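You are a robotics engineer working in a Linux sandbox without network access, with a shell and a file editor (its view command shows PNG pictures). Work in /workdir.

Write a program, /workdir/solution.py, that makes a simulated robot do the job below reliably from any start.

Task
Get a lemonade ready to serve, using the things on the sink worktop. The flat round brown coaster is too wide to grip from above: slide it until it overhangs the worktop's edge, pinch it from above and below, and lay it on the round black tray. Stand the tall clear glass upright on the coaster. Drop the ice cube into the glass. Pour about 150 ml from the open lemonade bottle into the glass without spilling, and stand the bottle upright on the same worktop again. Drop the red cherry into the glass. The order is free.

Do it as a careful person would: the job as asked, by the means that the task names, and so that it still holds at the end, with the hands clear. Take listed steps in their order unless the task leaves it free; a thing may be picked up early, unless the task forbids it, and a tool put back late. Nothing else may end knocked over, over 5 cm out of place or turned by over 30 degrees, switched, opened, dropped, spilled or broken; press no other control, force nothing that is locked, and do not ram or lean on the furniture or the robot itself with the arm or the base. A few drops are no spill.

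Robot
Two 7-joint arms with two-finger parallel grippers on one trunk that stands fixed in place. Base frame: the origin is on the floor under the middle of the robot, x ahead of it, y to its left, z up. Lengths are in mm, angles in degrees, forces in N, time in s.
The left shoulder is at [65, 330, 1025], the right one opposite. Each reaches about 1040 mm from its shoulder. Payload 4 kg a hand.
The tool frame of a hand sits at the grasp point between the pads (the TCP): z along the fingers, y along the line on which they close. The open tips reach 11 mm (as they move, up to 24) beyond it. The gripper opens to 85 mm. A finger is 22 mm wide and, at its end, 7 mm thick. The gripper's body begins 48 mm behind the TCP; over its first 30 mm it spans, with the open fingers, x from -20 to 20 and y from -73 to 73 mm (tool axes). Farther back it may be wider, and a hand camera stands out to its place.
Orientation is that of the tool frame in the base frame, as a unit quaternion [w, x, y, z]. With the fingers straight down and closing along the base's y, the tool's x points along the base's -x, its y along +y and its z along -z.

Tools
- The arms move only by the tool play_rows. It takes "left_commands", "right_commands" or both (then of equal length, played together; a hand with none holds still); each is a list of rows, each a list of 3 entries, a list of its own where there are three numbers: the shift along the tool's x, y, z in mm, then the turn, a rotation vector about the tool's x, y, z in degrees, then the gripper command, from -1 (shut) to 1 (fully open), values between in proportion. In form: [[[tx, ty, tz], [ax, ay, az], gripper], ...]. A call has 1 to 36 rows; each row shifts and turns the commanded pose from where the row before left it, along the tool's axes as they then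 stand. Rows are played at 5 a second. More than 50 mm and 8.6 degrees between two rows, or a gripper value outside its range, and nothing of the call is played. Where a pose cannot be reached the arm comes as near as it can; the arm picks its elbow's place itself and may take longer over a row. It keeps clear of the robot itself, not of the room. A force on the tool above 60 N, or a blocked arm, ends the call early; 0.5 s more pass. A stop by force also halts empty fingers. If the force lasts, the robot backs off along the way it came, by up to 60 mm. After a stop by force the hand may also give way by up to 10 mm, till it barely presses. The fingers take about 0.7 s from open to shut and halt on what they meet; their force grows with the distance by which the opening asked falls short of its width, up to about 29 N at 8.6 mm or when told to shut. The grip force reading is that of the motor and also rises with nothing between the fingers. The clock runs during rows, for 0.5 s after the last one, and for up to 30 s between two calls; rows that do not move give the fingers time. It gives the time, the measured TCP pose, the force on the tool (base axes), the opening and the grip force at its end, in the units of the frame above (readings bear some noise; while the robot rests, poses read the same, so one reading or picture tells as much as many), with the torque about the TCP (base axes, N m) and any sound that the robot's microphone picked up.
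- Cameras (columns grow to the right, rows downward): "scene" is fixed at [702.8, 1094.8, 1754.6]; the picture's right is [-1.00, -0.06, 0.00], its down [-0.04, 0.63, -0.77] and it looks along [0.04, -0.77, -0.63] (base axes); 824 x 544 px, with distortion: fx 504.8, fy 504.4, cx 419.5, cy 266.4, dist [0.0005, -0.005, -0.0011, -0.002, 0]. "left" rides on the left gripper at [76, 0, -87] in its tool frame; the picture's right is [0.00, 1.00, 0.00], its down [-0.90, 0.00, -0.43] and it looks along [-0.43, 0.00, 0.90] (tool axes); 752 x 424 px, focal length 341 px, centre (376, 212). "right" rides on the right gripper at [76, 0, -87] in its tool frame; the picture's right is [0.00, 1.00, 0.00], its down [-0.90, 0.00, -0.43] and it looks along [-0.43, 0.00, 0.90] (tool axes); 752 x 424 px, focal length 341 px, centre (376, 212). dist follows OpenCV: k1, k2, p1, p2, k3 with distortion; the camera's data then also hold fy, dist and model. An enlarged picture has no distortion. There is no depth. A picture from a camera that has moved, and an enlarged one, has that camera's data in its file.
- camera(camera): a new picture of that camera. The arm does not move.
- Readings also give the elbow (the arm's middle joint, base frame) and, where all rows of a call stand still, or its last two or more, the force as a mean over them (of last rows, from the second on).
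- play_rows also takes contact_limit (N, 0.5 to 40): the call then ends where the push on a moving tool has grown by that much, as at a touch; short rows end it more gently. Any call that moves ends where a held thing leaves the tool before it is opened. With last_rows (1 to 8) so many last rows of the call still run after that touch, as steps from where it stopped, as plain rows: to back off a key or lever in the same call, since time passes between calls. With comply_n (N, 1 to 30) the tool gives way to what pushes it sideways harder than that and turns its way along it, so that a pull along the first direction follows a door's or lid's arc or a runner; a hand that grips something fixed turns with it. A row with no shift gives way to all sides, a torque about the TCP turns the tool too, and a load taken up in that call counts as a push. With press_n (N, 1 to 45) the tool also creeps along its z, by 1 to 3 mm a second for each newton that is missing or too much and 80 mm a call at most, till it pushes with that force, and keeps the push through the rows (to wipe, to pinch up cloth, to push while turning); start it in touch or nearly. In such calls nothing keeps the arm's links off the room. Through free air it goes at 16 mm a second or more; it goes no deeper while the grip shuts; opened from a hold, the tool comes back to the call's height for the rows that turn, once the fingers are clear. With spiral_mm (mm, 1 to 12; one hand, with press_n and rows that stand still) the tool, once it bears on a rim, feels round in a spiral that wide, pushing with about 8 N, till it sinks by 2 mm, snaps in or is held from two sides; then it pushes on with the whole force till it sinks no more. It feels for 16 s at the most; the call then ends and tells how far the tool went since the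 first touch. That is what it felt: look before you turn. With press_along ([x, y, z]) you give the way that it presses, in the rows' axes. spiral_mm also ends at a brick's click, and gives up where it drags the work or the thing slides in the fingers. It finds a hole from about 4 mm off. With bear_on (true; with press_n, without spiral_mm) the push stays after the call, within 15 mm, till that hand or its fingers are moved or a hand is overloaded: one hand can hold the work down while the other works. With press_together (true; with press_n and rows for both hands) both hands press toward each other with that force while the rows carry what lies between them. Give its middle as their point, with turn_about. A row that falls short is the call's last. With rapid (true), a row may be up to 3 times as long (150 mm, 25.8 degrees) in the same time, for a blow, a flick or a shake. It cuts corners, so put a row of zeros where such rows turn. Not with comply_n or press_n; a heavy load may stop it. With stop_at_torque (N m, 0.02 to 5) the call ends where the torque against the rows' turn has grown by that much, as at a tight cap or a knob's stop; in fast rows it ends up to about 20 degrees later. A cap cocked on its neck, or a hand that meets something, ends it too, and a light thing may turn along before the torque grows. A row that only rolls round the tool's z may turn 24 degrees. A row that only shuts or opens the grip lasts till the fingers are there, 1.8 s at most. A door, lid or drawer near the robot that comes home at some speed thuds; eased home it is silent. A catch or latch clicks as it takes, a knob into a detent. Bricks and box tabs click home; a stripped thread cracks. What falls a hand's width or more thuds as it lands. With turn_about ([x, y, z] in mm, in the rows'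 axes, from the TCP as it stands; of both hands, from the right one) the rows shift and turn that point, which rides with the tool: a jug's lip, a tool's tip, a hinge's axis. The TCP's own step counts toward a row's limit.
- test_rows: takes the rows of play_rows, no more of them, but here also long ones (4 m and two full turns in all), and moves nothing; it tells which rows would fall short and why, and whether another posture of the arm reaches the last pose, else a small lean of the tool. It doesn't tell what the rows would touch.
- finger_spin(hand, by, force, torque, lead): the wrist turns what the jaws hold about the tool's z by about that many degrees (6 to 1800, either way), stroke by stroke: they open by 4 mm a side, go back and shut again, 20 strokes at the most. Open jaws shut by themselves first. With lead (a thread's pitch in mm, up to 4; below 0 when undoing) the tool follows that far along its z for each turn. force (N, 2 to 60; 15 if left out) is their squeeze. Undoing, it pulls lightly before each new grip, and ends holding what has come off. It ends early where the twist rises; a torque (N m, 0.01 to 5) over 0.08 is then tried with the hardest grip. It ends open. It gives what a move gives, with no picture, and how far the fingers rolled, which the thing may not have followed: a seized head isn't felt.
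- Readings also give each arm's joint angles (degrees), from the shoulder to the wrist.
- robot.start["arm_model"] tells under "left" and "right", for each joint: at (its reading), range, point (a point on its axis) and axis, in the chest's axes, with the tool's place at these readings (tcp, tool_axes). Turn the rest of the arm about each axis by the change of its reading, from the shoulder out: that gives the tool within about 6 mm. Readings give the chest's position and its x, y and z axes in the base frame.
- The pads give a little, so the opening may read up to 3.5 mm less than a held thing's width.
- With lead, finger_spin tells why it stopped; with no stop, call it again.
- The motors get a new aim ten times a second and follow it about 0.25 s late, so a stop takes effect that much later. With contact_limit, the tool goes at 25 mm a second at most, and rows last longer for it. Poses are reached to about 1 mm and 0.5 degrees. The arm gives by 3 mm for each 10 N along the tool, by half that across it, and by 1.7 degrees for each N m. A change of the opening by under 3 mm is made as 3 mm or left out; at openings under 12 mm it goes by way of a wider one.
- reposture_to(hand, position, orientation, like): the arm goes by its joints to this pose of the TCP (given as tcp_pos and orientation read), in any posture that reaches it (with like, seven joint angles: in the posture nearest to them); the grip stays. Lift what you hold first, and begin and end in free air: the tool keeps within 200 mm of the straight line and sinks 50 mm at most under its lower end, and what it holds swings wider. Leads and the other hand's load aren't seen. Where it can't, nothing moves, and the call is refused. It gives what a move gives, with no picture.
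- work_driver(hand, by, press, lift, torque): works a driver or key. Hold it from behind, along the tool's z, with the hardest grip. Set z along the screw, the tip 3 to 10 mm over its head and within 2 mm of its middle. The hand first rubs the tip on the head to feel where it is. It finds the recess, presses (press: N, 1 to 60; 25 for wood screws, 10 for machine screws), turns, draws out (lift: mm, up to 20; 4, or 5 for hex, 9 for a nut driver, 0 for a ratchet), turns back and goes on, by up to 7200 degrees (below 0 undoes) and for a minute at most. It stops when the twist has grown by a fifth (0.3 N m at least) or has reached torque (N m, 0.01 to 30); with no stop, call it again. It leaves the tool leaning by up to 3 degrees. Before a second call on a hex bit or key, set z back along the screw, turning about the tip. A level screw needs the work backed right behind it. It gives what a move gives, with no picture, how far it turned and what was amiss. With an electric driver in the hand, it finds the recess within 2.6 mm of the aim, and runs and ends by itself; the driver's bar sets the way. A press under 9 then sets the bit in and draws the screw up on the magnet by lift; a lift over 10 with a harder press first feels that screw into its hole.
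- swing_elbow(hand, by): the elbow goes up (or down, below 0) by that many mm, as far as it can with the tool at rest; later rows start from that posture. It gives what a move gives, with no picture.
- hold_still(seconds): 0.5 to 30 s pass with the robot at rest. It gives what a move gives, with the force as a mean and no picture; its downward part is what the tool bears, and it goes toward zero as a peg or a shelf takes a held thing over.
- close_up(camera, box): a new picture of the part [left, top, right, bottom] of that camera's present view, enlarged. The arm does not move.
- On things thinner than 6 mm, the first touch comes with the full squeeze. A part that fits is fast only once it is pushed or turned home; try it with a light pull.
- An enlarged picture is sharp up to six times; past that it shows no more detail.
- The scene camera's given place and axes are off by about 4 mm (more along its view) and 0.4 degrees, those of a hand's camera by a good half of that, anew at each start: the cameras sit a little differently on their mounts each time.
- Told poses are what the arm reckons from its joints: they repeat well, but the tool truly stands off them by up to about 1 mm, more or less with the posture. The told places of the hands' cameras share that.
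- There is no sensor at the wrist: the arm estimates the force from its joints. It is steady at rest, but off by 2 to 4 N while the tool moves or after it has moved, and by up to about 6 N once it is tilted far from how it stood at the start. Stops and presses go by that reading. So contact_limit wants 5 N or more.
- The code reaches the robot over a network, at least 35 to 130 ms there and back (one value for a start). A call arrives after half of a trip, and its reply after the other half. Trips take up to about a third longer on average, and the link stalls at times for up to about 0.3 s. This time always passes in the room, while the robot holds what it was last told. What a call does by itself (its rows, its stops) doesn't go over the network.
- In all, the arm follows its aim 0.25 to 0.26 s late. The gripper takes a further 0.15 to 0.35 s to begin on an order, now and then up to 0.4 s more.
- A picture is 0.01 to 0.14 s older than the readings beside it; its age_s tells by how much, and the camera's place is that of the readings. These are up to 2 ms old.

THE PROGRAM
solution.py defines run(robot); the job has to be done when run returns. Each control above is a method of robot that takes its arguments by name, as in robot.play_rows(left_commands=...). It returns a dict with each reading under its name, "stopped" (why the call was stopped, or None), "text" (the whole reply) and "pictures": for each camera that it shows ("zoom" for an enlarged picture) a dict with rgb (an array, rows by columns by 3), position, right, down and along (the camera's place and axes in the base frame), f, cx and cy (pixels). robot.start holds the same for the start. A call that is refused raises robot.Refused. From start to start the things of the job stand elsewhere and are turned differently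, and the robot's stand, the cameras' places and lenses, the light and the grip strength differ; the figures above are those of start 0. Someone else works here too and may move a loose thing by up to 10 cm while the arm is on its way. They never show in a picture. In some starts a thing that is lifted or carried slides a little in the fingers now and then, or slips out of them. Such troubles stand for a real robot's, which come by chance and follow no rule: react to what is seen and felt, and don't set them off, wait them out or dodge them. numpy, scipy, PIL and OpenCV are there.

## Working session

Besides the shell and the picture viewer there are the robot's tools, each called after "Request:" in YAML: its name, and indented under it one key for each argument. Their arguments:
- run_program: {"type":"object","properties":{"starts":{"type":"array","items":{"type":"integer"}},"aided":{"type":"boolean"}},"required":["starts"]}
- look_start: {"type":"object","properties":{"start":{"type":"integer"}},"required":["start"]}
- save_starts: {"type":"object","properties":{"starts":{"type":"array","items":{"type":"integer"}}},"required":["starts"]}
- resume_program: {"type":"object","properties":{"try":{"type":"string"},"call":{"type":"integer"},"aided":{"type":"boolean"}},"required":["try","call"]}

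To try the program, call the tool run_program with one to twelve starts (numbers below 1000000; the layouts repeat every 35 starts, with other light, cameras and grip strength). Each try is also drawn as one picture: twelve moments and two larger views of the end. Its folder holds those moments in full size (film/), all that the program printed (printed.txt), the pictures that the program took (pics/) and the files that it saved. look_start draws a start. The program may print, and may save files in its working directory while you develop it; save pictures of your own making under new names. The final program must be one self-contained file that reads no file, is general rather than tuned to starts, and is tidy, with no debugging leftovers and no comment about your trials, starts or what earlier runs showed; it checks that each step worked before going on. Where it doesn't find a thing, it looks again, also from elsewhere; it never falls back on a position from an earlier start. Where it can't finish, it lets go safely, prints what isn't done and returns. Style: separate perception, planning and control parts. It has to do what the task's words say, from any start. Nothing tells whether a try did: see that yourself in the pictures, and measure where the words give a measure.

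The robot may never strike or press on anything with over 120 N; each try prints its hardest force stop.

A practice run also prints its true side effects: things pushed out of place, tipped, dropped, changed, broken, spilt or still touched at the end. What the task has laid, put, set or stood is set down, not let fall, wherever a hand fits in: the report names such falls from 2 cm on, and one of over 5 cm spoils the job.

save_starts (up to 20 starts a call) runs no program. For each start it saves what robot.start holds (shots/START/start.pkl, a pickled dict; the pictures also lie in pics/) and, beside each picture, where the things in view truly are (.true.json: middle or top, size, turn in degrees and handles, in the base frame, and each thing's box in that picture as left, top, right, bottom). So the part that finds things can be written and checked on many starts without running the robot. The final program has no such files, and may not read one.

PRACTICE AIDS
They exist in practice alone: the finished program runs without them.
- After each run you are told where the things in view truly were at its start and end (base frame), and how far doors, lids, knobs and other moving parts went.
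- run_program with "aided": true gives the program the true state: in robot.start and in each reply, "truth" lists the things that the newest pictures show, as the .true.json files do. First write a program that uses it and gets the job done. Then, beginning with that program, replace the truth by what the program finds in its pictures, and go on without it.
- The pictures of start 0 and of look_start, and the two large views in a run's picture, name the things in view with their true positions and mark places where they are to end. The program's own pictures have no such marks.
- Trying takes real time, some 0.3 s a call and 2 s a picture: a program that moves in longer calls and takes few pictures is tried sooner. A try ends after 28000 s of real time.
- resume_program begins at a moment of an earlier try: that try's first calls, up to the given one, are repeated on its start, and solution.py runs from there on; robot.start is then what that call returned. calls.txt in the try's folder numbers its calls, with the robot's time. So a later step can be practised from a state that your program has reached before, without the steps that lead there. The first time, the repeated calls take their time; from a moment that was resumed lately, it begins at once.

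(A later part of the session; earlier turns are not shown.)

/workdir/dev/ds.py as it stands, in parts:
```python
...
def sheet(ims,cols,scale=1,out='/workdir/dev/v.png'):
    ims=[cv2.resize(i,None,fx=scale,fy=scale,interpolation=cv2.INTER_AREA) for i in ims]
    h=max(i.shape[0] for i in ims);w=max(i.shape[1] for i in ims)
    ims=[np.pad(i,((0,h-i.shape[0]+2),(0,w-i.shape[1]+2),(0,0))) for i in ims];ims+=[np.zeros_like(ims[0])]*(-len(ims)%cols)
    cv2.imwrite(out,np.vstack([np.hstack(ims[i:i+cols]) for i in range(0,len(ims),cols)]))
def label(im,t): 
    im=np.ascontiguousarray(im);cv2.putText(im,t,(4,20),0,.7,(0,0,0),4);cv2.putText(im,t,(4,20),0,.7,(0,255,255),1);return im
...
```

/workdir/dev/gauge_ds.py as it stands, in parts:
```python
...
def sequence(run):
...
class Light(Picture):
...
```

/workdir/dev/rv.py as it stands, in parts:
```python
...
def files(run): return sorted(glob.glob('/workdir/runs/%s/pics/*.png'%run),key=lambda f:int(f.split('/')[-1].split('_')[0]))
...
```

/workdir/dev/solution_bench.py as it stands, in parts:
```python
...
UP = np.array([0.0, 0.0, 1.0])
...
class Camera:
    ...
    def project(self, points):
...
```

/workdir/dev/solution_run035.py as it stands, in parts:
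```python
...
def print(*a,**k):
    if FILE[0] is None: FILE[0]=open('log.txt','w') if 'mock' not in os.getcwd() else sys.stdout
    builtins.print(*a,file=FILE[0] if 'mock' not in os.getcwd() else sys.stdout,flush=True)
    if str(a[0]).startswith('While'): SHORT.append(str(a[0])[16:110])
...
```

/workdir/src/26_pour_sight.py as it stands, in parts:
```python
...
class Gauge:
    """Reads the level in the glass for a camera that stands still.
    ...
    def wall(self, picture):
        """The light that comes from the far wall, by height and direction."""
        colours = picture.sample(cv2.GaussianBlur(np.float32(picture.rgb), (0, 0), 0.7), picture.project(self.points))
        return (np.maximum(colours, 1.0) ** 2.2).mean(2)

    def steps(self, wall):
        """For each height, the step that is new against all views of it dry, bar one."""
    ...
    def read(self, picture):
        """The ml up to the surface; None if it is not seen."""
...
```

View /workdir/dev/v.png

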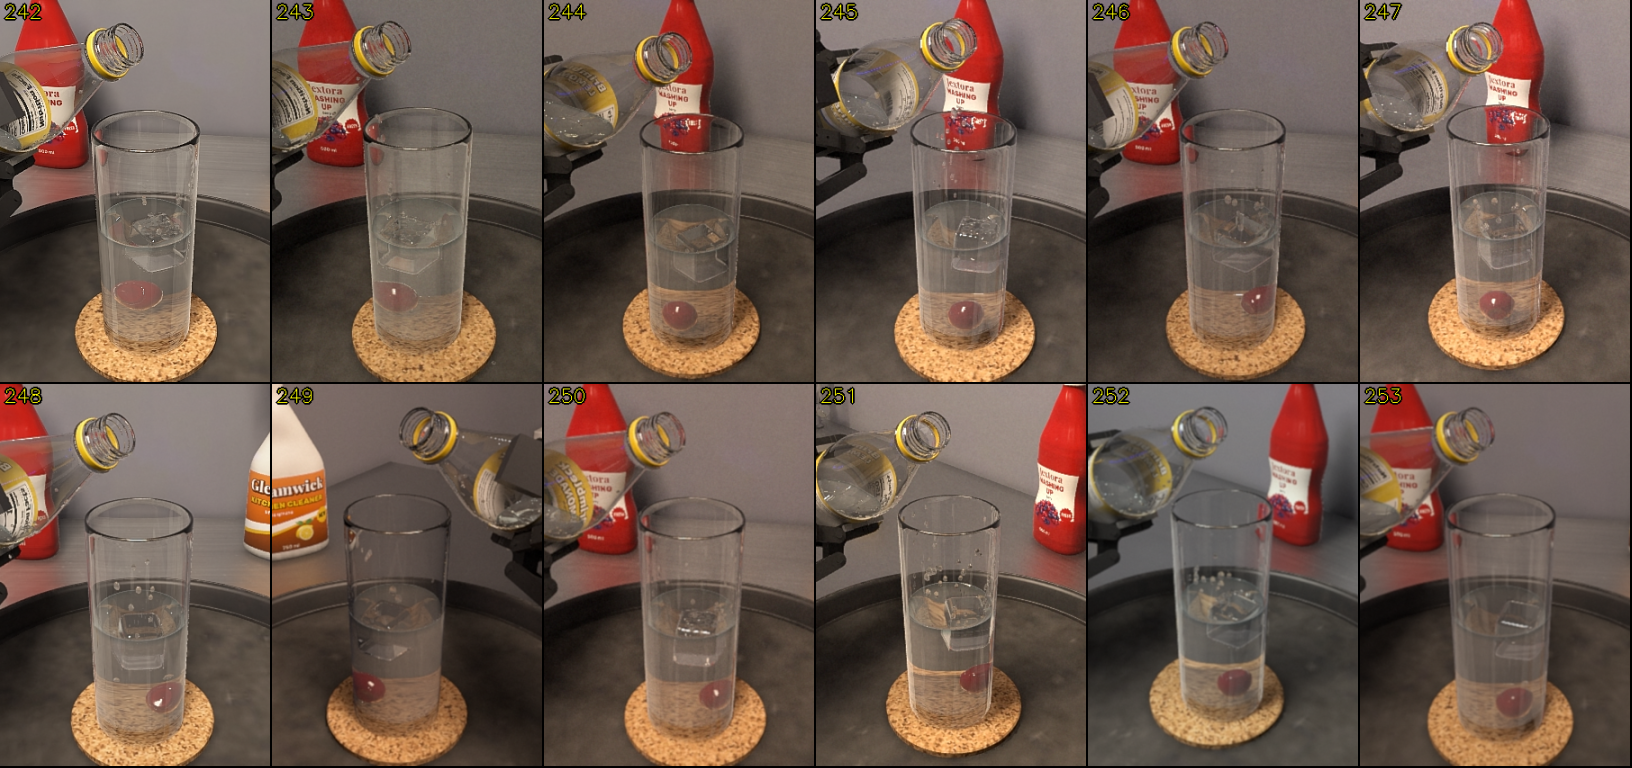

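```bash
cd /workdir/dev; export OMP_NUM_THREADS=1 OPENBLAS_NUM_THREADS=1
cat > lev.py <<'EOF'
from gauge_ds import *
for d in sorted(glob.glob('/workdir/runs/%s_start*'%sys.argv[1])):
    run=d.split('/')[-1]
    try:
        glass,F=sequence(run);g=Gauge(Light(F[0]),glass,0);L=[g.read(Light(f)) for f in F[1:]]
        f=next((i for i,l in enumerate(L) if l),len(L))
        print(run[-3:],' '.join('%s%s'%('r'*int(x['rest']),'-' if a is None else round(a-19)) for a,x in list(zip(L,F[1:]))[max(f-1,0):]))
    except Exception as e: print(run,e)
EOF
python lev.py 047; cd ..; cat src/54_steps.py; cat src/52_look.py
```

```text
242 - 12 7 29 51 64 69 79 94 107 123 132 140 142 145 151 r159
243 - 11 8 25 45 62 71 82 94 102 114 128 141 r137 141 146 r143
244 - -15 12 35 51 57 77 91 99 109 122 132 143 r149
245 - 7 6 27 46 60 71 78 92 106 118 129 137 143 147 r151
246 - 18 24 38 53 67 78 89 100 113 123 135 142 146 150 r157
247 - 33 35 40 44 66 84 93 102 119 131 137 146 150 r155
248 - -7 12 33 53 60 77 91 99 108 121 133 140 145 149 r155
249 - 15 16 15 33 56 63 74 86 97 109 126 138 145 147 152 r156
250 - -1 16 44 57 69 81 91 100 113 127 138 143 149 r152
251 - 57 - - - - 29 46 56 71 86 95 108 118 133 142 149 r154
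252 - 18 23 44 56 63 88 95 106 117 131 141 147 r154
253 - 22 28 40 53 67 79 91 104 116 124 135 141 143 149 r159


@dataclass
class Step:
    what: str
    do: Callable
    needs: tuple            # things whose places must be known
    is_done: Callable
    after: "Step" = None


class Job(Crew):
    """The steps of the job."""

    def __init__(self, robot):
        super().__init__(robot)
        self.poured = 0.0

    def place_of(self, name):
        if name not in self.world.places:
            raise Lost(name)
        return self.world.places[name]

    def plans_for(self, plan_step, *needed):
        """Plans for a step with these things; the glass or the bottle is first stood aside if it is in the way."""
        plans = plan_step(self.planner())
        if plans:
            return plans
        aside = self.planner().make_room(plan_step, needed)
        if not aside:
            raise Blocked(needed[0])
        hold, down = aside[0].hold, aside[0].legs[1].poses[-1]
        self.stand(self.take_upright(hold.name, aside), down.place(hold.foot))
        raise Changed(f"the {hold.name} was in the way")

    def approach(self, name, plans):
        """Brings a hand near a thing, looking at it on the way; gives the hand and the rest of its leg."""
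        plan, planned = self.begin(plans, f"take the {name}"), self.world
        hand, leg, shift = self.hands[plan.side], plan.legs[0], np.zeros(3)
        for pose in leg.poses[:leg.looks]:
            hand.move([pose.moved(shift)], STEADY)
            self.look_for(name, hand)
            shift = self.world.places[name] - planned.places[name]
            turned = abs(wrap(self.world.ice_yaw - planned.ice_yaw, 90)) if name == "ice" else 0.0
            room = self.present_planner().judge.hand_gap(hand.side, [p.moved(shift) for p in leg.poses], leg)
            if np.linalg.norm(shift) > 15 or turned > 10 or room < -3:
                raise Changed(f"the {name} or something near it is not where it was")
        return hand, replace(leg, poses=[pose.moved(shift) for pose in leg.poses[leg.looks:]])

    def shift_of(self, name, hand, planned):
        """Looks at the thing to which a hand is bringing something; gives how far it is off the planned place."""
        self.look_for(name, hand)
        if apart(planned, self.world.places[name]) > 15:
            raise Changed(f"the {name} is not where it was")
        return self.world.places[name] - planned

    # ---- the coaster ----

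    @staticmethod
    def touch_down(hand, pose):
        """Brings the fingertips to just above the worktop, which they feel for near this pose."""
        hand.move([pose.moved(UP * 10)], SLOW)
        touched = hand.feel(pose.moved(-UP * 12), 6.0)
        rise = hand.pose.p[2] - pose.p[2]
        if not touched or rise > 3.0:
            raise Trouble("the fingertips did not come down on the worktop")
        hand.move([pose.moved(UP * (rise + 1.8))], CREEP)

    def draw_coaster_to_edge(self):
        hand, leg = self.approach("coaster", self.plans_for(Planner.push, "coaster"))
        self.touch_down(hand, leg.poses[-1])
        moves = self.planner().moves
        drawn = next(moves.draws(replace(hand.state, hold=leg.takes)), None)
        if drawn is None:
            raise Changed("the coaster would come too near the worktop's corner")
        hand.move(drawn.poses, SLOW)
        self.world = self.world.with_place("coaster", self.world.set_down("coaster", hand.pose.place(leg.takes.foot)))
        hand.move(next(moves.leaves(replace(hand.state, hold=leg.takes))).poses, STEADY)
        self.look_for("coaster", hand)

    def shove_coaster_off_rim(self):
        hand, leg = self.approach("coaster", self.plans_for(Planner.shove, "coaster"))
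        (above, behind, end), place = leg.poses, self.world.places["coaster"]
        hand.move([above], STEADY)
        if self.world.beyond_rim(place) < 8:
            hand.move([behind, end], SLOW)
            hand.feel(end.moved(-UP * TRAY_RIM), 6.0)
        else:
            self.touch_down(hand, behind)
            hand.move([hand.pose.moved(end.p - behind.p)], SLOW)
        hand.move([end.moved(UP * 80)], STEADY)
        self.world = self.world.with_fall("coaster", place + 0.7 * (end.p - behind.p))
        if not self.relocate("coaster"):
            raise Lost("coaster")

    def pinch_coaster(self):
        plans = self.planner().pinch()
        if not plans:
            self.draw_coaster_to_edge()
            plans = self.planner().pinch()
        if not plans:
            raise Changed("the coaster does not overhang far enough")
        hand, leg = self.approach("coaster", plans)
        before, pinch = leg.poses
        hand.move([before, pinch.backed(16)], STEADY)
        if hand.feel(pinch):
            hand.move([hand.pose.backed(8)], SLOW)
        hand.take(Hold.of("coaster", self.world.places["coaster"], hand.pose))
        return hand

    def coaster_is_stuck(self):
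        """Whether it leans, lies on the tray's rim, or so near the rim that it cannot be drawn away."""
        off_rim, planner = self.world.beyond_rim(self.world.places["coaster"]), self.planner()
        return (self.world.downhill is not None or off_rim < COASTER_RADIUS - 5
                or (off_rim < COASTER_RADIUS + 35 and not planner.pinch() and not planner.push()))

    def lay_coaster(self):
        if not self.holder("coaster") and self.coaster_is_stuck():
            return self.shove_coaster_off_rim()
        hand = self.holder("coaster") or self.pinch_coaster()
        moves = self.planner().moves
        carry, lowering = self.onward(hand, moves.lays, moves.lowerings).legs
        hand.carry(carry.poses[:-1])
        with suppress(Lost):
            self.shift_of("tray", hand, self.world.places["tray"])
        hand.move(carry.poses[-1:], SLOW)
        self.world = self.world.with_place("coaster", self.world.places["tray"] + UP * TRAY_FLOOR)
        hand.open_to(lowering.opening)
        hand.move(lowering.poses[:-1], (5.0, 1.0))
        hand.move(lowering.poses[-1:], STEADY)
        self.look_for("coaster", hand)

    # ---- glass and bottle ----

    def take_upright(self, name, plans):
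        hand, leg = self.approach(name, plans)
        hand.move(leg.poses, SLOW)
        hand.take(leg.takes)
        return hand

    def carry_upright(self, hand, poses):
        """Carries the glass or the bottle in short stretches, and looks after each whether it has slid down.
        The hand's own camera sees the bottle's neck only when it has slid far."""
        name, planned = hand.hold.name, hand.hold.foot
        for pose in sweep([hand.pose, *poses], 45.0, 13.0)[1:]:
            hand.move([pose], STEADY)
            hand.hold = hand.hold.slid(find_slide(hand.picture(), hand.measured, hand.hold, 6) * UP)
            if np.linalg.norm(hand.hold.foot - planned) > 10:
                foot = hand.pose.place(hand.hold.foot)
                if foot[2] > self.world.set_down(name, foot)[2] + 10:
                    raise Changed(f"the {name} has slid in the fingers")
                self.set_down(hand)
                raise Lost(name)

    def set_down(self, hand):
        """Lowers what a hand holds till it rests, and lets it go there."""
        name, foot = hand.hold.name, hand.pose.place(hand.hold.foot)
        place = self.world.set_down(name, foot)
        below = hand.pose.moved(place - foot - UP * 35)
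        if not hand.feel(below) or (hand.pose.p[2] > below.p[2] + 43 and not hand.feel(below)):
            raise Trouble(f"the {name} met nothing to stand on")
        self.world = self.world.with_move(name, place)
        hand.open_to(OPEN)

    def stand(self, hand, goal, base=None):
        """Stands the held thing at a place, or on a base that is looked at before and after."""
        name, moves, shift = hand.hold.name, self.planner().moves, np.zeros(3)
        carry, release = self.onward(hand, moves.carries(goal, bool(base)), moves.releases).legs
        *way, over, down = carry.poses
        self.carry_upright(hand, way)
        if base:
            shift = self.shift_of(base, hand, self.world.places[base])
        self.carry_upright(hand, [holding(hand.hold.foot, over.place(carry.carries.foot) + shift, over.R)])
        self.set_down(hand)
        hand.move([pose.moved(hand.pose.p - down.p) for pose in release.poses], STEADY)
        if base:
            self.look_for(base, hand)
        self.look_for(name, hand)

    def stand_glass(self):
        goal = self.world.places["coaster"] + UP * COASTER_THICKNESS
        hand = self.holder("glass") or self.take_upright(
            "glass", self.plans_for(lambda planner: planner.shift("glass", goal, halts=True), "glass"))
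        self.stand(hand, self.world.places["coaster"] + UP * COASTER_THICKNESS, "coaster")

    # ---- ice and cherry ----

    def take_small(self, name):
        hand, leg = self.approach(name, self.plans_for(lambda planner: planner.drop(name), name, "glass"))
        above, grasp = leg.poses
        hand.move([above], STEADY)
        if hand.feel(grasp):
            if hand.pose.gap(grasp)[0] > 6:
                raise Trouble(f"a finger came down on the {name}")
            hand.move([hand.pose.moved(UP * 3)], CREEP)
        hand.take(leg.takes)
        return hand

    def drop(self, name):
        hand = self.holder(name) or self.take_small(name)
        *way, view, near, over = self.onward(hand, self.planner().moves.drops).legs[0].poses
        glass = self.world.places["glass"]
        lower_part = glass + corners((-40, 40), (-40, 40), (0, 75))
        hand.carry([*way, view])
        self.shift_of("glass", hand, glass)
        before = hand.picture(lower_part)
        hand.move([near], STEADY)
        shift = self.shift_of("glass", hand, glass)
        hand.move([over.moved(shift)], SLOW)
        hand.open_to(hand.width + 18)
        self.world = self.world.with_place(name, glass + shift + UP * GLASS_FLOOR)
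        hand.move([near, view], STEADY)
        if novelty(before, hand.picture(lower_part), glass) < 3.0:
            self.make_sure_of_drop(name)
        else:
            self.look_for("glass", hand)

    def make_sure_of_drop(self, name):
        """A thing that was let go over the glass but is not seen in it is there only if it is nowhere else."""
        inside = self.world.places[name]
        if not self.relocate(name):
            self.world = self.world.with_place(name, inside)

    # ---- looking ----

    SURVEYS = (  # inward and leftward of the point looked at, slant toward the middle, elevation, distance
        [(inward, 350 * side, slant * -side, elevation, distance) for side in (1, -1) for
         inward, slant, elevation, distance in ((160, -35, 57, 530), (390, -20, 42, 660), (390, 20, 42, 660),
                                                (160, 35, 57, 530))],
        [(inward, leftward, slant, 50, 560) for leftward in (-480, -200, 200, 480)
         for inward, slant in ((130, -25), (400, 25))])

    def view(self, target, slant, elevation, distance):
        """Brings the camera of a free hand to see a target; gives that hand, or None if it cannot get there."""
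        planner = self.planner()
        stage = planner.moves.views(target, self.world.worktop.azimuth + slant, elevation, distance)
        try:
            plans = planner.by_either_hand(stage, sides=[side for side in SIDES if not self.hands[side].hold])
            return self.hands[self.begin(plans, "look there").side]
        except Trouble:
            return None

    def tour(self, views):
        """Pictures of the worktop from these views."""
        pictures = []
        for inward, leftward, *sight in views:
            target = self.world.worktop.at(inward, leftward)
            hand = self.view(target, *sight)
            if hand:
                middle = target + np.vstack([circle(230, 12), circle(130, 12) + UP * 160])
                pictures += [hand.picture(), hand.picture(middle)]
        return pictures

    def glance(self):
        """A first idea of the room, from all three cameras as they stand."""
        scene = Picture(self.link.call("camera", camera="scene")["pictures"]["scene"])
        return find_room([scene] + [hand.picture() for hand in self.hands.values()])

    def survey(self):
        """Finds the worktop and everything on it, from more sides while something is missing."""
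        found, pictures = self.glance() or self.glance(), []
        if found is None:
            raise Lost("tray")
        for views in self.SURVEYS:
            self.world = unexplored(found)
            pictures += self.tour(views)
            self.world = found = find_all(pictures) or found
            if all(name in self.world.places or self.search(name, pictures) for name in WIDTHS):
                break

    def inspect(self, name, place, slants):
        """Looks around a place from close by, till the thing is seen plainly or from two sides; tells whether."""
        height, others, hints = SHAPES[name][-1][1], self.world.with_place(name, None), []
        for slant in slants:
            hand = self.view(place + UP * height / 2, slant, 48, 260 + height + 200 * (name == "tray"))
            if hand:
                pictures = [hand.picture(), hand.picture(place + corners((-55, 55), (-55, 55), (0, height)))]
                found = sightings(others, name, pictures, place)[0]
                if found.score >= SEEN[name]:
                    plain = found.score >= SEEN[name] + 0.12 and apart(found.place, place) < 30
                    if plain or any(apart(found.place, hint) < 10 for hint in hints):
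                        self.world = noted(self.world, name, found)
                        return True
                    place = found.place
                    hints.append(place)
        return False

    def search(self, name, pictures):
        """Inspects the places at which these pictures hint at a thing; tells whether it was found."""
        guesses = sightings(self.world, name, pictures)[:4]
        return any(self.inspect(name, guess.place, (20, -35, 0)) for guess in guesses)

    def look_for(self, name, hand):
        """Finds a thing again near its last place, and notices what else was moved; gives the whole view."""
        around = self.world.places[name] + body_points(name) * [1.6, 1.6, 1.15]
        pictures = [hand.picture(), hand.picture(around)]
        held = [other.hold.name for other in self.hands.values() if other.hold]
        self.world = notice_moves(self.world, pictures, but=(name, *held))
        found = find_near(self.world, name, pictures)
        if found is None:
            raise Lost(name)
        self.world = noted(self.world, name, found)
        return pictures[0]

    def relocate(self, name):
        """Looks for a lost thing from other sides, and then all over the worktop; tells whether it was found."""
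        if name in self.world.places and self.inspect(name, self.world.places[name], (0, -45, 45, 20)):
            return True
        known, pictures = self.world if name == "tray" else self.world.with_place(name, None), []
        for views in self.SURVEYS:
            self.world = unexplored(known)
            pictures += self.tour(views)
            self.world = known
            if self.search(name, pictures):
                return True
        return False

    def look_elsewhere(self, name):
        """Supposes that something else was taken for a thing, and looks for it anew; tells whether it was found."""
        known = self.world
        mistaken = (known.places[name], *SHAPES[name][0])
        self.world = replace(known.with_place(name, None), clutter=known.clutter + [mistaken])
        if self.relocate(name):
            return True
        self.world = known
        return False
```

```bash
cd /workdir; cat dev/rv.py; cat > dev/cl.py <<'EOF'
import sys
run=sys.argv[1];n=0;out=[]
for l in open('/workdir/runs/%s/calls.txt'%run):
    x=l.split()
    if x[3] in('camera','close_up'): n+=1
    if int(sys.argv[2])<=int(x[0].rstrip(':.'))<=int(sys.argv[3]): print(l.rstrip()[:170],('PIC %d'%n) if x[3] in('camera','close_up') else '')
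EOF
head -5 runs/047_start242/calls.txt; ls runs/047_start242/pics | head -8
```

```text
"""dev/rv.py RUN_DIR cols scale pic-numbers... (no log needed)"""
import sys,glob;sys.path.insert(0,'/workdir/dev')
from ds import *
def files(run): return sorted(glob.glob('/workdir/runs/%s/pics/*.png'%run),key=lambda f:int(f.split('/')[-1].split('_')[0]))
if __name__=='__main__':
    F=files(sys.argv[1]);N={int(f.split('/')[-1].split('_')[0]):f for f in F}
    if len(sys.argv)==2: print(' '.join(f.split('/')[-1][:-4] for f in F))
    else: sheet([label(cv2.imread(N[int(k)]),k) for k in sys.argv[4:]],int(sys.argv[2]),float(sys.argv[3]))
1 0.8 s camera
2 1.2 s camera
3 1.4 s camera
4 12.0 s reposture_to
5 13.4 s play_rows
000_left.json
000_left.png
000_right.json
000_right.png
000_scene.json
000_scene.png
001_scene.json
001_scene.png
```

```bash
cd /workdir; cat > dev/cs.py <<'EOF'
import sys
run=sys.argv[1];n=0;out=[]
for l in open('/workdir/runs/%s/calls.txt'%run):
    x=l.split()
    if x[3] in('camera','close_up'): n+=1;out.append(('c%d' if x[3]=='camera' else 'z%d')%n)
    elif x[3]=='play_rows': out.append('.')
    else: out.append('[%s@%s#%s]'%(x[3][:4],x[1],x[0]))
print(' '.join(out))
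EOF
python dev/cs.py 047_start242; python dev/cs.py 047_start245; cat runs/047_start242/printed.txt
```

```text
c1 c2 c3 [repo@12.0#4] . [test@13.6#6] . [test@18.1#8] c4 z5 [test@18.7#11] . [test@20.0#13] c6 z7 . [repo@30.4#17] . [test@31.3#19] c8 z9 [test@32.1#22] . [test@33.4#24] c10 z11 . [repo@45.8#28] [test@46.0#29] . [test@49.4#31] c12 z13 [test@50.0#34] . [test@51.4#36] c14 z15 . [repo@60.8#40] . [test@61.7#42] c16 z17 [test@62.4#45] . [test@63.9#47] c18 z19 . [repo@111.0#51] . [test@113.1#53] c20 z21 [test@116.4#56] . [test@123.7#58] c22 z23 . c24 z25 . c26 z27 . . . . . c28 z29 [test@139.0#74] . [repo@150.0#76] . [test@151.9#78] c30 z31 . . . [test@159.0#84] . . c32 z33 . . . . c34 z35 . [repo@188.1#96] [repo@202.2#97] . [test@204.2#99] c36 z37 . c38 z39 . c40 z41 . c42 z43 . c44 z45 . . [test@215.3#116] . c46 . c47 . c48 . c49 . c50 . c51 . c52 . c53 . c54 c55 z56 . c57 . c58 . c59 . c60 . c61 . . . c62 z63 c64 z65 [test@245.7#154] . [repo@263.9#156] . [test@265.8#158] c66 z67 . c68 z69 . . . . . [test@282.1#169] . [test@283.5#171] c70 z71 . [repo@298.8#175] . [test@300.4#177] c72 z73 . c74 z75 . . . [test@312.2#186] . . c76 z77 z78 . c79 z80 . . . z81 c82 z83 . [repo@337.3#202] . [test@338.5#204] . [test@342.5#206] c84 z85 . c86 z87 . . . . . [test@354.2#217] . . c88 z89 z90 . c91 z92 . . . z93 c94 z95 [test@375.3#232] . [test@382.7#234] . [swin@393.0#236] . [repo@404.7#238] . [test@406.4#240] c96 z97 . c98 z99 . c100 z101 . c102 z103 . c104 z105 . . . . . . [test@422.8#261] . c106 . c107 . c108 . c109 . c110 . c111 . c112 . c113 . c114 . c115 . c116 . [repo@446.0#285] . [test@447.5#287] c117 z118 z119 . z120 . z121 . z122 . z123 . z124 . z125 . z126 . z127 . z128 . z129 . z130 . z131 . z132 . z133 . z134 . z135 . z136 . z137 . z138 . z139 . z140 . z141 . z142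 . z143 . z144 . z145 . z146 . z147 . z148 . z149 . z150 . z151 . z152 . z153 . z154 . z155 . z156 . z157 . z158 . z159 . z160 . z161 . z162 . [hold@510.8#378] z163 . . [repo@524.4#382] . [test@525.5#384] c164 . c165 . c166 . c167 . c168 . c169 . c170 . c171 . c172 . c173 c174 . . . c175 z176
c1 c2 c3 [repo@11.9#4] [test@12.1#5] . [test@16.6#7] c4 z5 [test@17.1#10] . [test@18.3#12] c6 z7 . [repo@28.1#16] . [test@28.9#18] c8 z9 [test@29.5#21] . [test@30.8#23] c10 z11 . [repo@42.5#27] [test@42.7#28] . [test@46.9#30] c12 z13 [test@47.4#33] . [test@49.5#35] c14 z15 . [repo@57.5#39] . [test@58.3#41] c16 z17 [test@59.2#44] . [test@60.4#46] c18 z19 . [repo@101.3#50] . [test@103.2#52] c20 z21 [test@106.4#55] . [test@111.2#57] c22 z23 . c24 z25 . c26 z27 . . . . . c28 z29 . [repo@137.1#74] . [test@138.9#76] c30 z31 . . . [test@145.5#82] . . c32 z33 . . . . c34 z35 [test@162.3#93] . [swin@168.0#95] [test@168.3#96] . c36 z37 . c38 z39 . c40 z41 . c42 z43 . c44 z45 . . [test@177.8#114] . c46 . c47 . c48 . c49 . c50 . c51 . c52 . c53 . c54 c55 z56 . c57 . c58 . c59 . c60 . c61 . . . c62 z63 c64 z65 . [repo@213.6#153] [test@214.0#154] . [swin@223.0#156] . [repo@241.5#158] . [test@243.3#160] c66 z67 . c68 z69 . . . . . [test@258.9#171] . [test@260.1#173] c70 z71 . [repo@279.4#177] . [test@281.2#179] c72 z73 . c74 z75 . . . [test@292.4#188] . . c76 z77 z78 . c79 z80 . . . z81 c82 z83 [test@312.8#203] . [test@319.3#205] . [test@322.7#207] c84 z85 . c86 z87 . . . . . [test@335.7#218] . . c88 z89 z90 . c91 z92 . . . z93 c94 z95 [test@352.3#233] . [test@359.9#235] . [test@364.9#237] c96 z97 . c98 z99 . c100 z101 . c102 z103 . c104 z105 . . . . . [test@377.5#257] . c106 . c107 . c108 . c109 . c110 . c111 . c112 . c113 . c114 . c115 . c116 . c117 . [repo@401.3#283] . [test@402.7#285] c118 z119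 . z120 . z121 . z122 . z123 . z124 . z125 . z126 . z127 . z128 . z129 . z130 . z131 . z132 . z133 . z134 . z135 . z136 . z137 . z138 . z139 . z140 . z141 . z142 . z143 . z144 . z145 . z146 . z147 . z148 . z149 . z150 . z151 . z152 . z153 . z154 . z155 . z156 . z157 . z158 . z159 . z160 . z161 . z162 . z163 . z164 . z165 . z166 . [hold@466.1#383] z167 . [test@470.6#386] . [test@476.1#388] c168 . c169 . c170 . c171 . c172 . c173 . c174 . c175 . c176 . c177 . c178 c179 . . . c180 z181
While trying to drop the ice into the glass: the fingers shut to 0 mm and did not hold the ice.
While trying to drop the ice into the glass: the ice or something near it is not where it was.
The lemonade is ready.
```

```bash
cd /workdir; python dev/rv.py 047_start242 4 0.52 66 67 68 69 70 71 72 73 74 75 76 78; cp dev/v.png dev/v1.png; python dev/rv.py 047_start245 4 0.52 66 67 68 69 70 71 72 73 74 75 76 78
```

```text
Traceback (most recent call last):
  File "/workdir/dev/rv.py", line 8, in <module>
    else: sheet([label(cv2.imread(N[int(k)]),k) for k in sys.argv[4:]],int(sys.argv[2]),float(sys.argv[3]))
                                  ~^^^^^^^^
KeyError: 66
Traceback (most recent call last):
  File "/workdir/dev/rv.py", line 8, in <module>
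    else: sheet([label(cv2.imread(N[int(k)]),k) for k in sys.argv[4:]],int(sys.argv[2]),float(sys.argv[3]))
                                  ~^^^^^^^^
KeyError: 66
```

View /workdir/dev/v1.png

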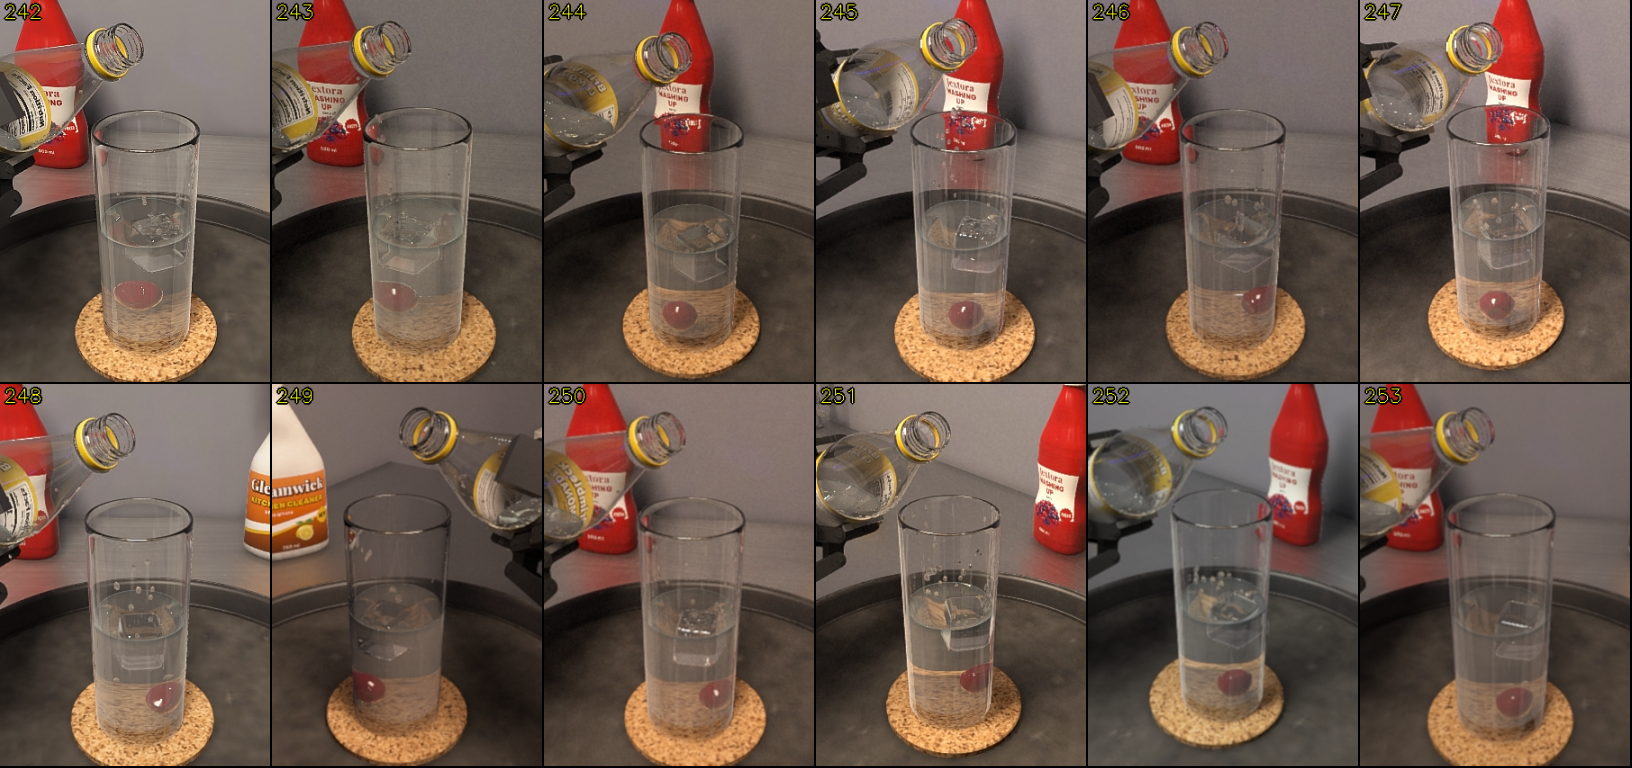

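View /workdir/dev/v.png

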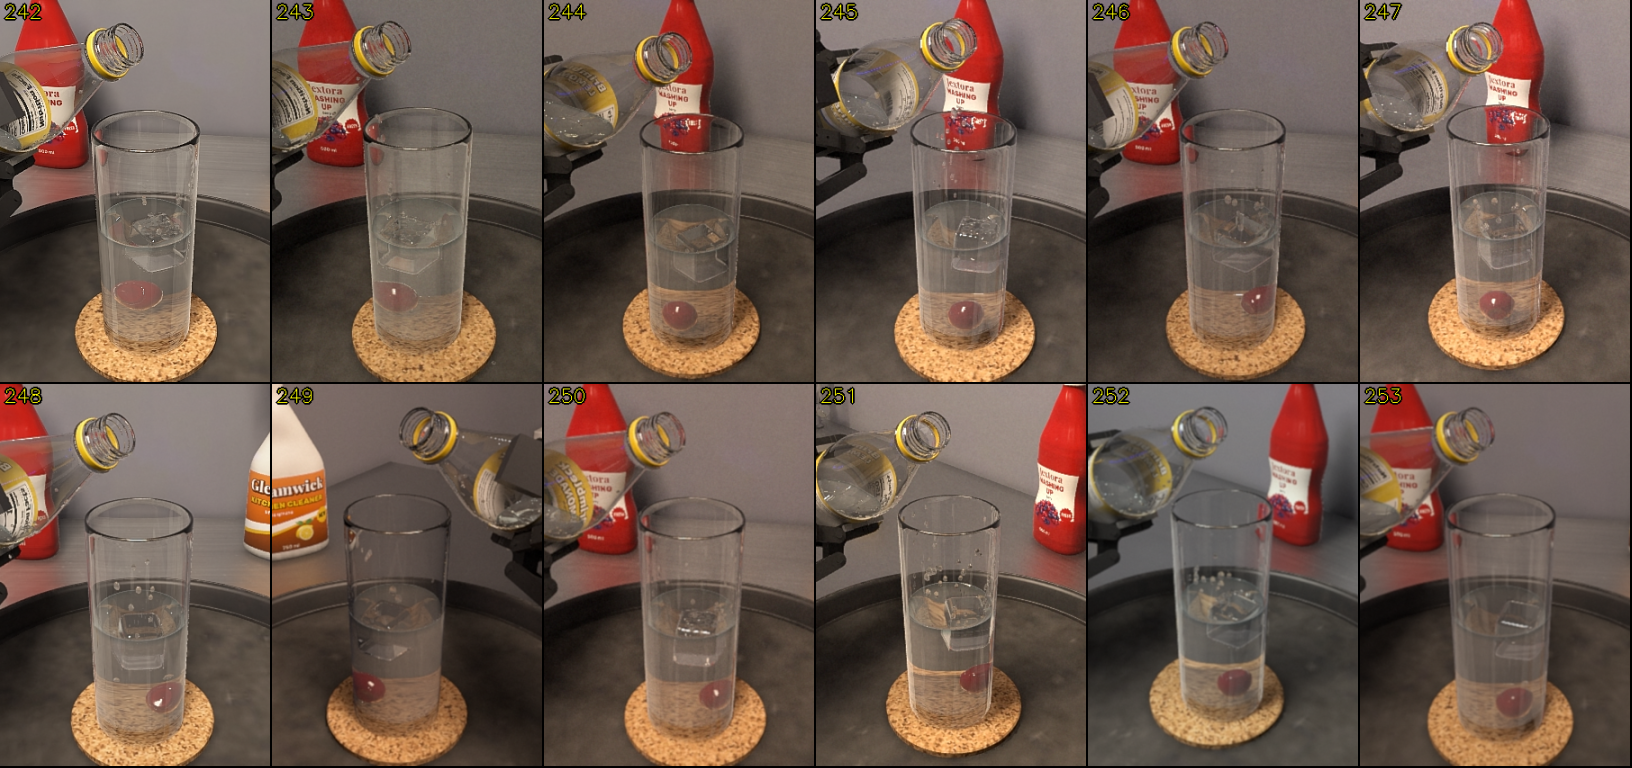

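```bash
cd /workdir; cat > dev/ov.py <<'EOF'
"""ov.py RUN cols scale ordinal-picture-numbers (as cs.py prints them)"""
import sys;sys.path.insert(0,'/workdir/dev')
from rv import *
F=[f for f in files(sys.argv[1]) if not f.split('/')[-1].startswith('000_')]
sheet([label(cv2.imread(F[int(k)-1]),k+' '+F[int(k)-1].split('/')[-1][:-4]) for k in sys.argv[4:]],int(sys.argv[2]),float(sys.argv[3]))
EOF
python dev/ov.py 047_start242 4 0.5 66 67 68 69 70 71 74 75 && cp dev/v.png dev/v1.png; python dev/ov.py 047_start245 4 0.5 66 67 68 69 70 71 74 75 && python -c "
import cv2,numpy as np
cv2.imwrite('dev/v.png',np.vstack([cv2.imread('dev/v1.png'),cv2.imread('dev/v.png')]))"
```

```text
(no output)
```

View /workdir/dev/v.png

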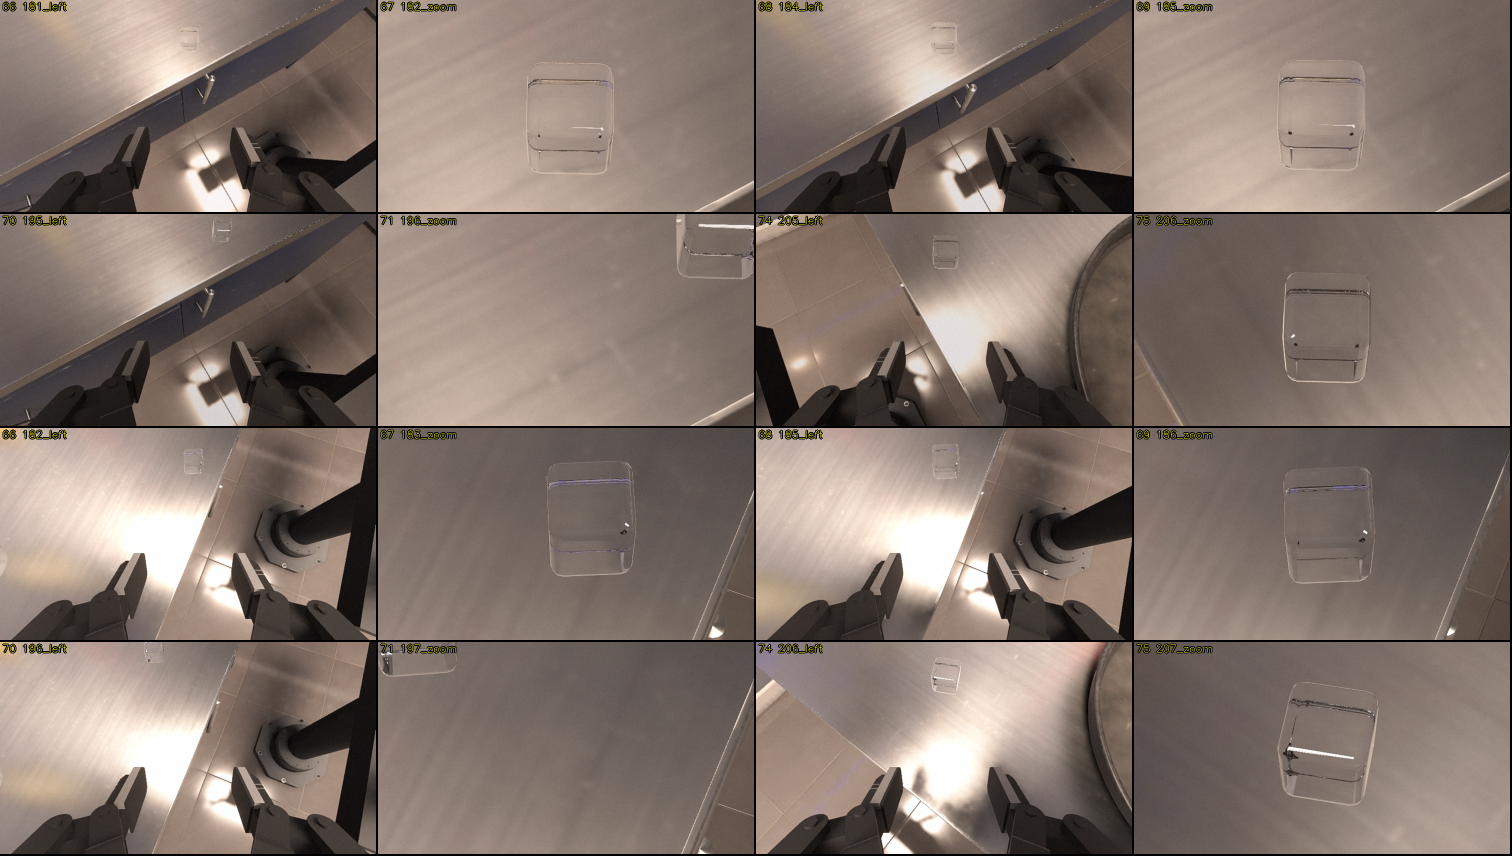

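```bash
cd /workdir/dev; export OMP_NUM_THREADS=1; cat > t_g6.py <<'EOF'
from gauge_ds import *
run=sys.argv[1];glass,F=sequence(run);g=Gauge(Light(F[0]),glass,0);L=[];S=[]
for f in F[1:]:
    p=Light(f);S.append(g.steps(g.wall(p)));L.append(g.read(p))
f=next(i for i,l in enumerate(L) if l);ims=[]
for k in range(f-1,f+7):
    p=Light(F[k+1]);c=p.project(glass+UP*75).astype(int);ims.append(label(p.rgb[:,c[0]-100:c[0]+100,::-1].copy(),'%d %.2f@%d'%(k,S[k].max(),g.HEIGHTS[S[k].argmax()])))
    print(k,F[k+1]['t'],[(int(h),round(float(s),2)) for h,s in zip(g.HEIGHTS[::4],S[k][::4]) if s>.08])
sheet(ims,8,1)
EOF
python t_g6.py 047_start251
```

```text
23 391.9 []
24 392.9 [(46, 0.28), (48, 0.47), (50, 0.34), (52, 0.09)]
25 394.0 [(22, 0.22)]
26 395.2 [(24, 0.22)]
27 396.3 []
28 397.4 [(26, 0.24), (28, 0.4), (30, 0.31), (96, 0.08)]
29 398.5 [(28, 0.18), (30, 0.15), (32, 0.23), (34, 0.45), (36, 0.33)]
30 399.6 [(38, 0.21), (40, 0.58), (42, 0.63), (44, 0.33)]
```

View /workdir/dev/v.png

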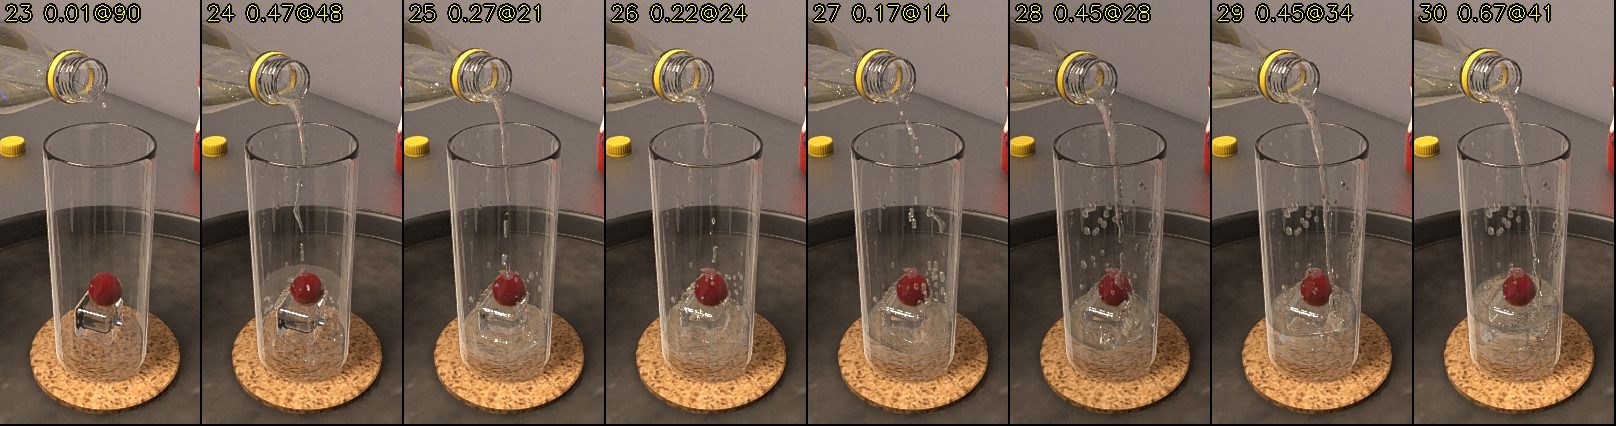

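```bash
cd /workdir; python dev/cs.py 047_start248 | cut -c700-; python dev/cs.py 047_start243 | cut -c600-1500
```

```text
[test@205.8#117] . c46 . c47 . c48 . c49 . c50 . c51 c52 z53 . c54 . c55 . c56 . c57 . c58 . . . c59 z60 c61 z62 [test@232.0#149] . [test@238.5#151] . [test@243.9#153] c63 z64 . c65 z66 . . . [test@255.6#162] . . c67 z68 z69 . c70 z71 . . . z72 c73 z74 [test@276.5#177] . [repo@295.9#179] . [test@297.9#181] c75 z76 . c77 z78 . . . . . [test@309.0#192] . . c79 z80 z81 . c82 z83 . . . z84 c85 z86 . [repo@342.2#208] . . [repo@352.8#211] . [test@354.4#213] c87 z88 . c89 z90 . c91 z92 . c93 z94 . c95 z96 [test@361.7#228] . [test@365.2#230] c97 z98 [test@374.4#233] . [test@377.3#235] c99 z100 . c101 z102 . c103 z104 . c105 z106 . c107 z108 . . . . . [test@391.6#255] . c109 . c110 . c111 . c112 . c113 . c114 . c115 . c116 . c117 . c118 [test@404.8#276] . [test@411.3#278] c119 z120 . z121 . z122 . z123 . z124 . z125 . z126 . z127 . z128 . z129 . z130 . z131 . z132 . z133 . z134 . z135 . z136 . z137 . z138 . z139 . z140 . z141 . z142 . z143 . z144 . z145 . z146 . z147 . z148 . z149 . z150 . z151 . z152 . z153 . z154 . z155 . z156 . z157 . z158 . z159 . z160 . z161 . z162 . z163 . [hold@471.4#368] z164 . [test@475.9#371] . [repo@485.5#373] [test@485.9#374] c165 . c166 . c167 . c168 . c169 . c170 . c171 . c172 . c173 c174 . . . c175 z176
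 c34 z35 [test@181.7#96] . [test@187.0#98] c36 z37 . c38 z39 . c40 z41 . c42 z43 . c44 z45 . . [test@196.6#115] . c46 . c47 . c48 . c49 . c50 . c51 . c52 c53 z54 . c55 . c56 . c57 . c58 . c59 . . . c60 z61 c62 z63 [test@251.5#149] . [repo@267.3#151] . [test@269.2#153] c64 z65 . c66 z67 [test@298.9#159] . [test@300.1#161] c68 z69 . [repo@334.4#165] . [test@336.6#167] c70 z71 . c72 z73 . . . [test@348.3#176] . . c74 z75 z76 . c77 z78 . . . z79 c80 z81 [test@368.9#191] . [test@377.2#193] . [test@381.9#195] c82 z83 . c84 z85 . . . . . [test@394.5#206] . . c86 z87 z88 . c89 z90 . . . z91 c92 z93 [test@426.3#221] . . [repo@445.1#224] . [test@446.7#226] c94 z95 . c96 z97 . c98 z99 . c100 z101 . c102 z103 . . . . . [test@462.7#246] . c104 . c105 . c106 . c107 . c108 . c109 . c110 . c111 . c112 . c113 . c114 . c115 [repo@487.3#271] . [test@488.8#273] c116 z117 . z118 . z119 . z120 . z121 . z122 . 
```

```bash
cd /workdir; python dev/ov.py 047_start248 4 0.5 87 89 91 93 95 96 97 107 && cp dev/v.png dev/v1.png; python dev/ov.py 047_start243 4 0.5 64 65 66 67 68 69 72 73 && python -c "
import cv2,numpy as np
cv2.imwrite('dev/v.png',np.vstack([cv2.imread('dev/v1.png'),cv2.imread('dev/v.png')]))"; grep -n "def find_near" -A32 src/24*; grep -n "^SEEN" -A3 src/*.py; grep -n "def side_grasps" -A32 src/34*
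```

```text
58:def find_near(world, name, pictures):
59-    """The sighting of a thing near its last place, or None."""
60-    last = world.places[name]
61-    found = [replace(s, score=s.score * (STAYS if apart(s.place, last) < 15 else 1.0))
62-             for s in sightings(world, name, pictures, last)]
63-    return max((s for s in found if s.score >= SEEN[name]), key=lambda s: s.score, default=None)
64-
65-
66-def notice_moves(world, pictures, but):
67-    """The room, with the large things that are plainly seen elsewhere than before at their new places."""
68-    for name in ("tray", "glass", "bottle"):
69-        if name in world.places and name not in but and pictures[0].shows(world.places[name] + UP * 20):
70-            found = find_near(world, name, pictures)
71-            if found and found.score > 0.55 and apart(found.place, world.places[name]) > 25:
72-                world = noted(world, name, found)
73-    return world
74-
75-
76-def find_things(world, names, pictures):
77-    """The room, with those of these things that are plainly seen on the worktop."""
78-    for name in names:
79-        found = sightings(world, name, pictures)[0]
80-        if found.score >= SEEN[name]:
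81-            world = noted(world, name, found)
82-    return world
83-
84-
85-def line_scores(pictures, origin, normals, offsets, span, tolerance):
86-    """Support for level lines, one for each normal and each offset from the origin."""
87-    scores = []
88-    for normal in normals:
89-        along = np.cross(UP, normal)
90-        points = origin + offsets[:, None, None] * normal + span[:, None] * along
src/24_find.py:3:SEEN = {"tray": 0.33, "coaster": 0.42, "glass": 0.48, "bottle": 0.43, "ice": 0.44, "cherry": 0.5, "cap": 0.45}
src/24_find.py-4-STAYS = 1.4         # how much more a sighting counts at the place where the thing was before
src/24_find.py-5-MOVED_BY = 130.0    # how far from its last place a thing is looked for at first
src/24_find.py-6-
227:    def side_grasps(self, name):
228-        place = self.world.places[name]
229-        styles, rise = {"glass": (((10, 88), (25, 98), (40, 115)), 0),
230-                        "bottle": (((0, 100), (12, 100), (20, 100)), 65)}[name]
231-
232-        def stage(plan):
233-            for (azimuth, swing), (pitch, height) in itertools.product(self.azimuths(plan.side, place, 75, 15), styles):
234-                grasp = Pose(place + UP * height, aim(azimuth, pitch))
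235-                poses = [grasp.backed(back).moved(UP * rise * share)
236-                         for back, share in ((150, 1), (90, 1), (66, 0.5), (44, 0), (22, 0), (0, 0))]
237-                yield Leg(poses, swing / 60 + pitch / 30 + self.reach_cost(plan.side, place),
238-                          ignore=(name,), takes=Hold.of(name, place, grasp), looks=5)
239-        return stage
240-
241-    def detours(self, plan, end):
242-        """Ways for a load, with a cost for each: straight, nearer to the robot, high up, or first drawn in."""
243-        start, shoulder = self.lifted(plan), self.arms[plan.side].shoulder
244-        yield [start, end], 0.0
245-        for share, pull in itertools.product((0.15, 0.5), (100, 190)):
246-            between = start.toward(end, [share])[0]
247-            yield [start, between.moved(unit(vec(shoulder - between.p, 0.0)) * pull), end], 0.2 + pull / 400
248-        yield [start, start.moved(UP * 140), end.at_height(start.p[2] + 140), end], 1.5
249-        inward = unit(vec(shoulder - start.p, 0.0)) * 110
250-        yield [plan.poses[-1].moved(inward + UP * 12), start.moved(inward), end], 3.0
251-
252-    def lifted(self, plan):
253-        """The pose above the plan's last one in which the load's foot is at carrying height or more."""
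254-        now = plan.poses[-1]
255-        return now.moved(UP * max(0.0, self.world.worktop.height + self.LIFT - now.place(plan.hold.foot)[2]))
256-
257-    def carries(self, goal, halts=False):
258-        """The thing stays upright and is stood at the goal. It may halt where the camera sees the goal past it."""
259-        def stage(plan):
```

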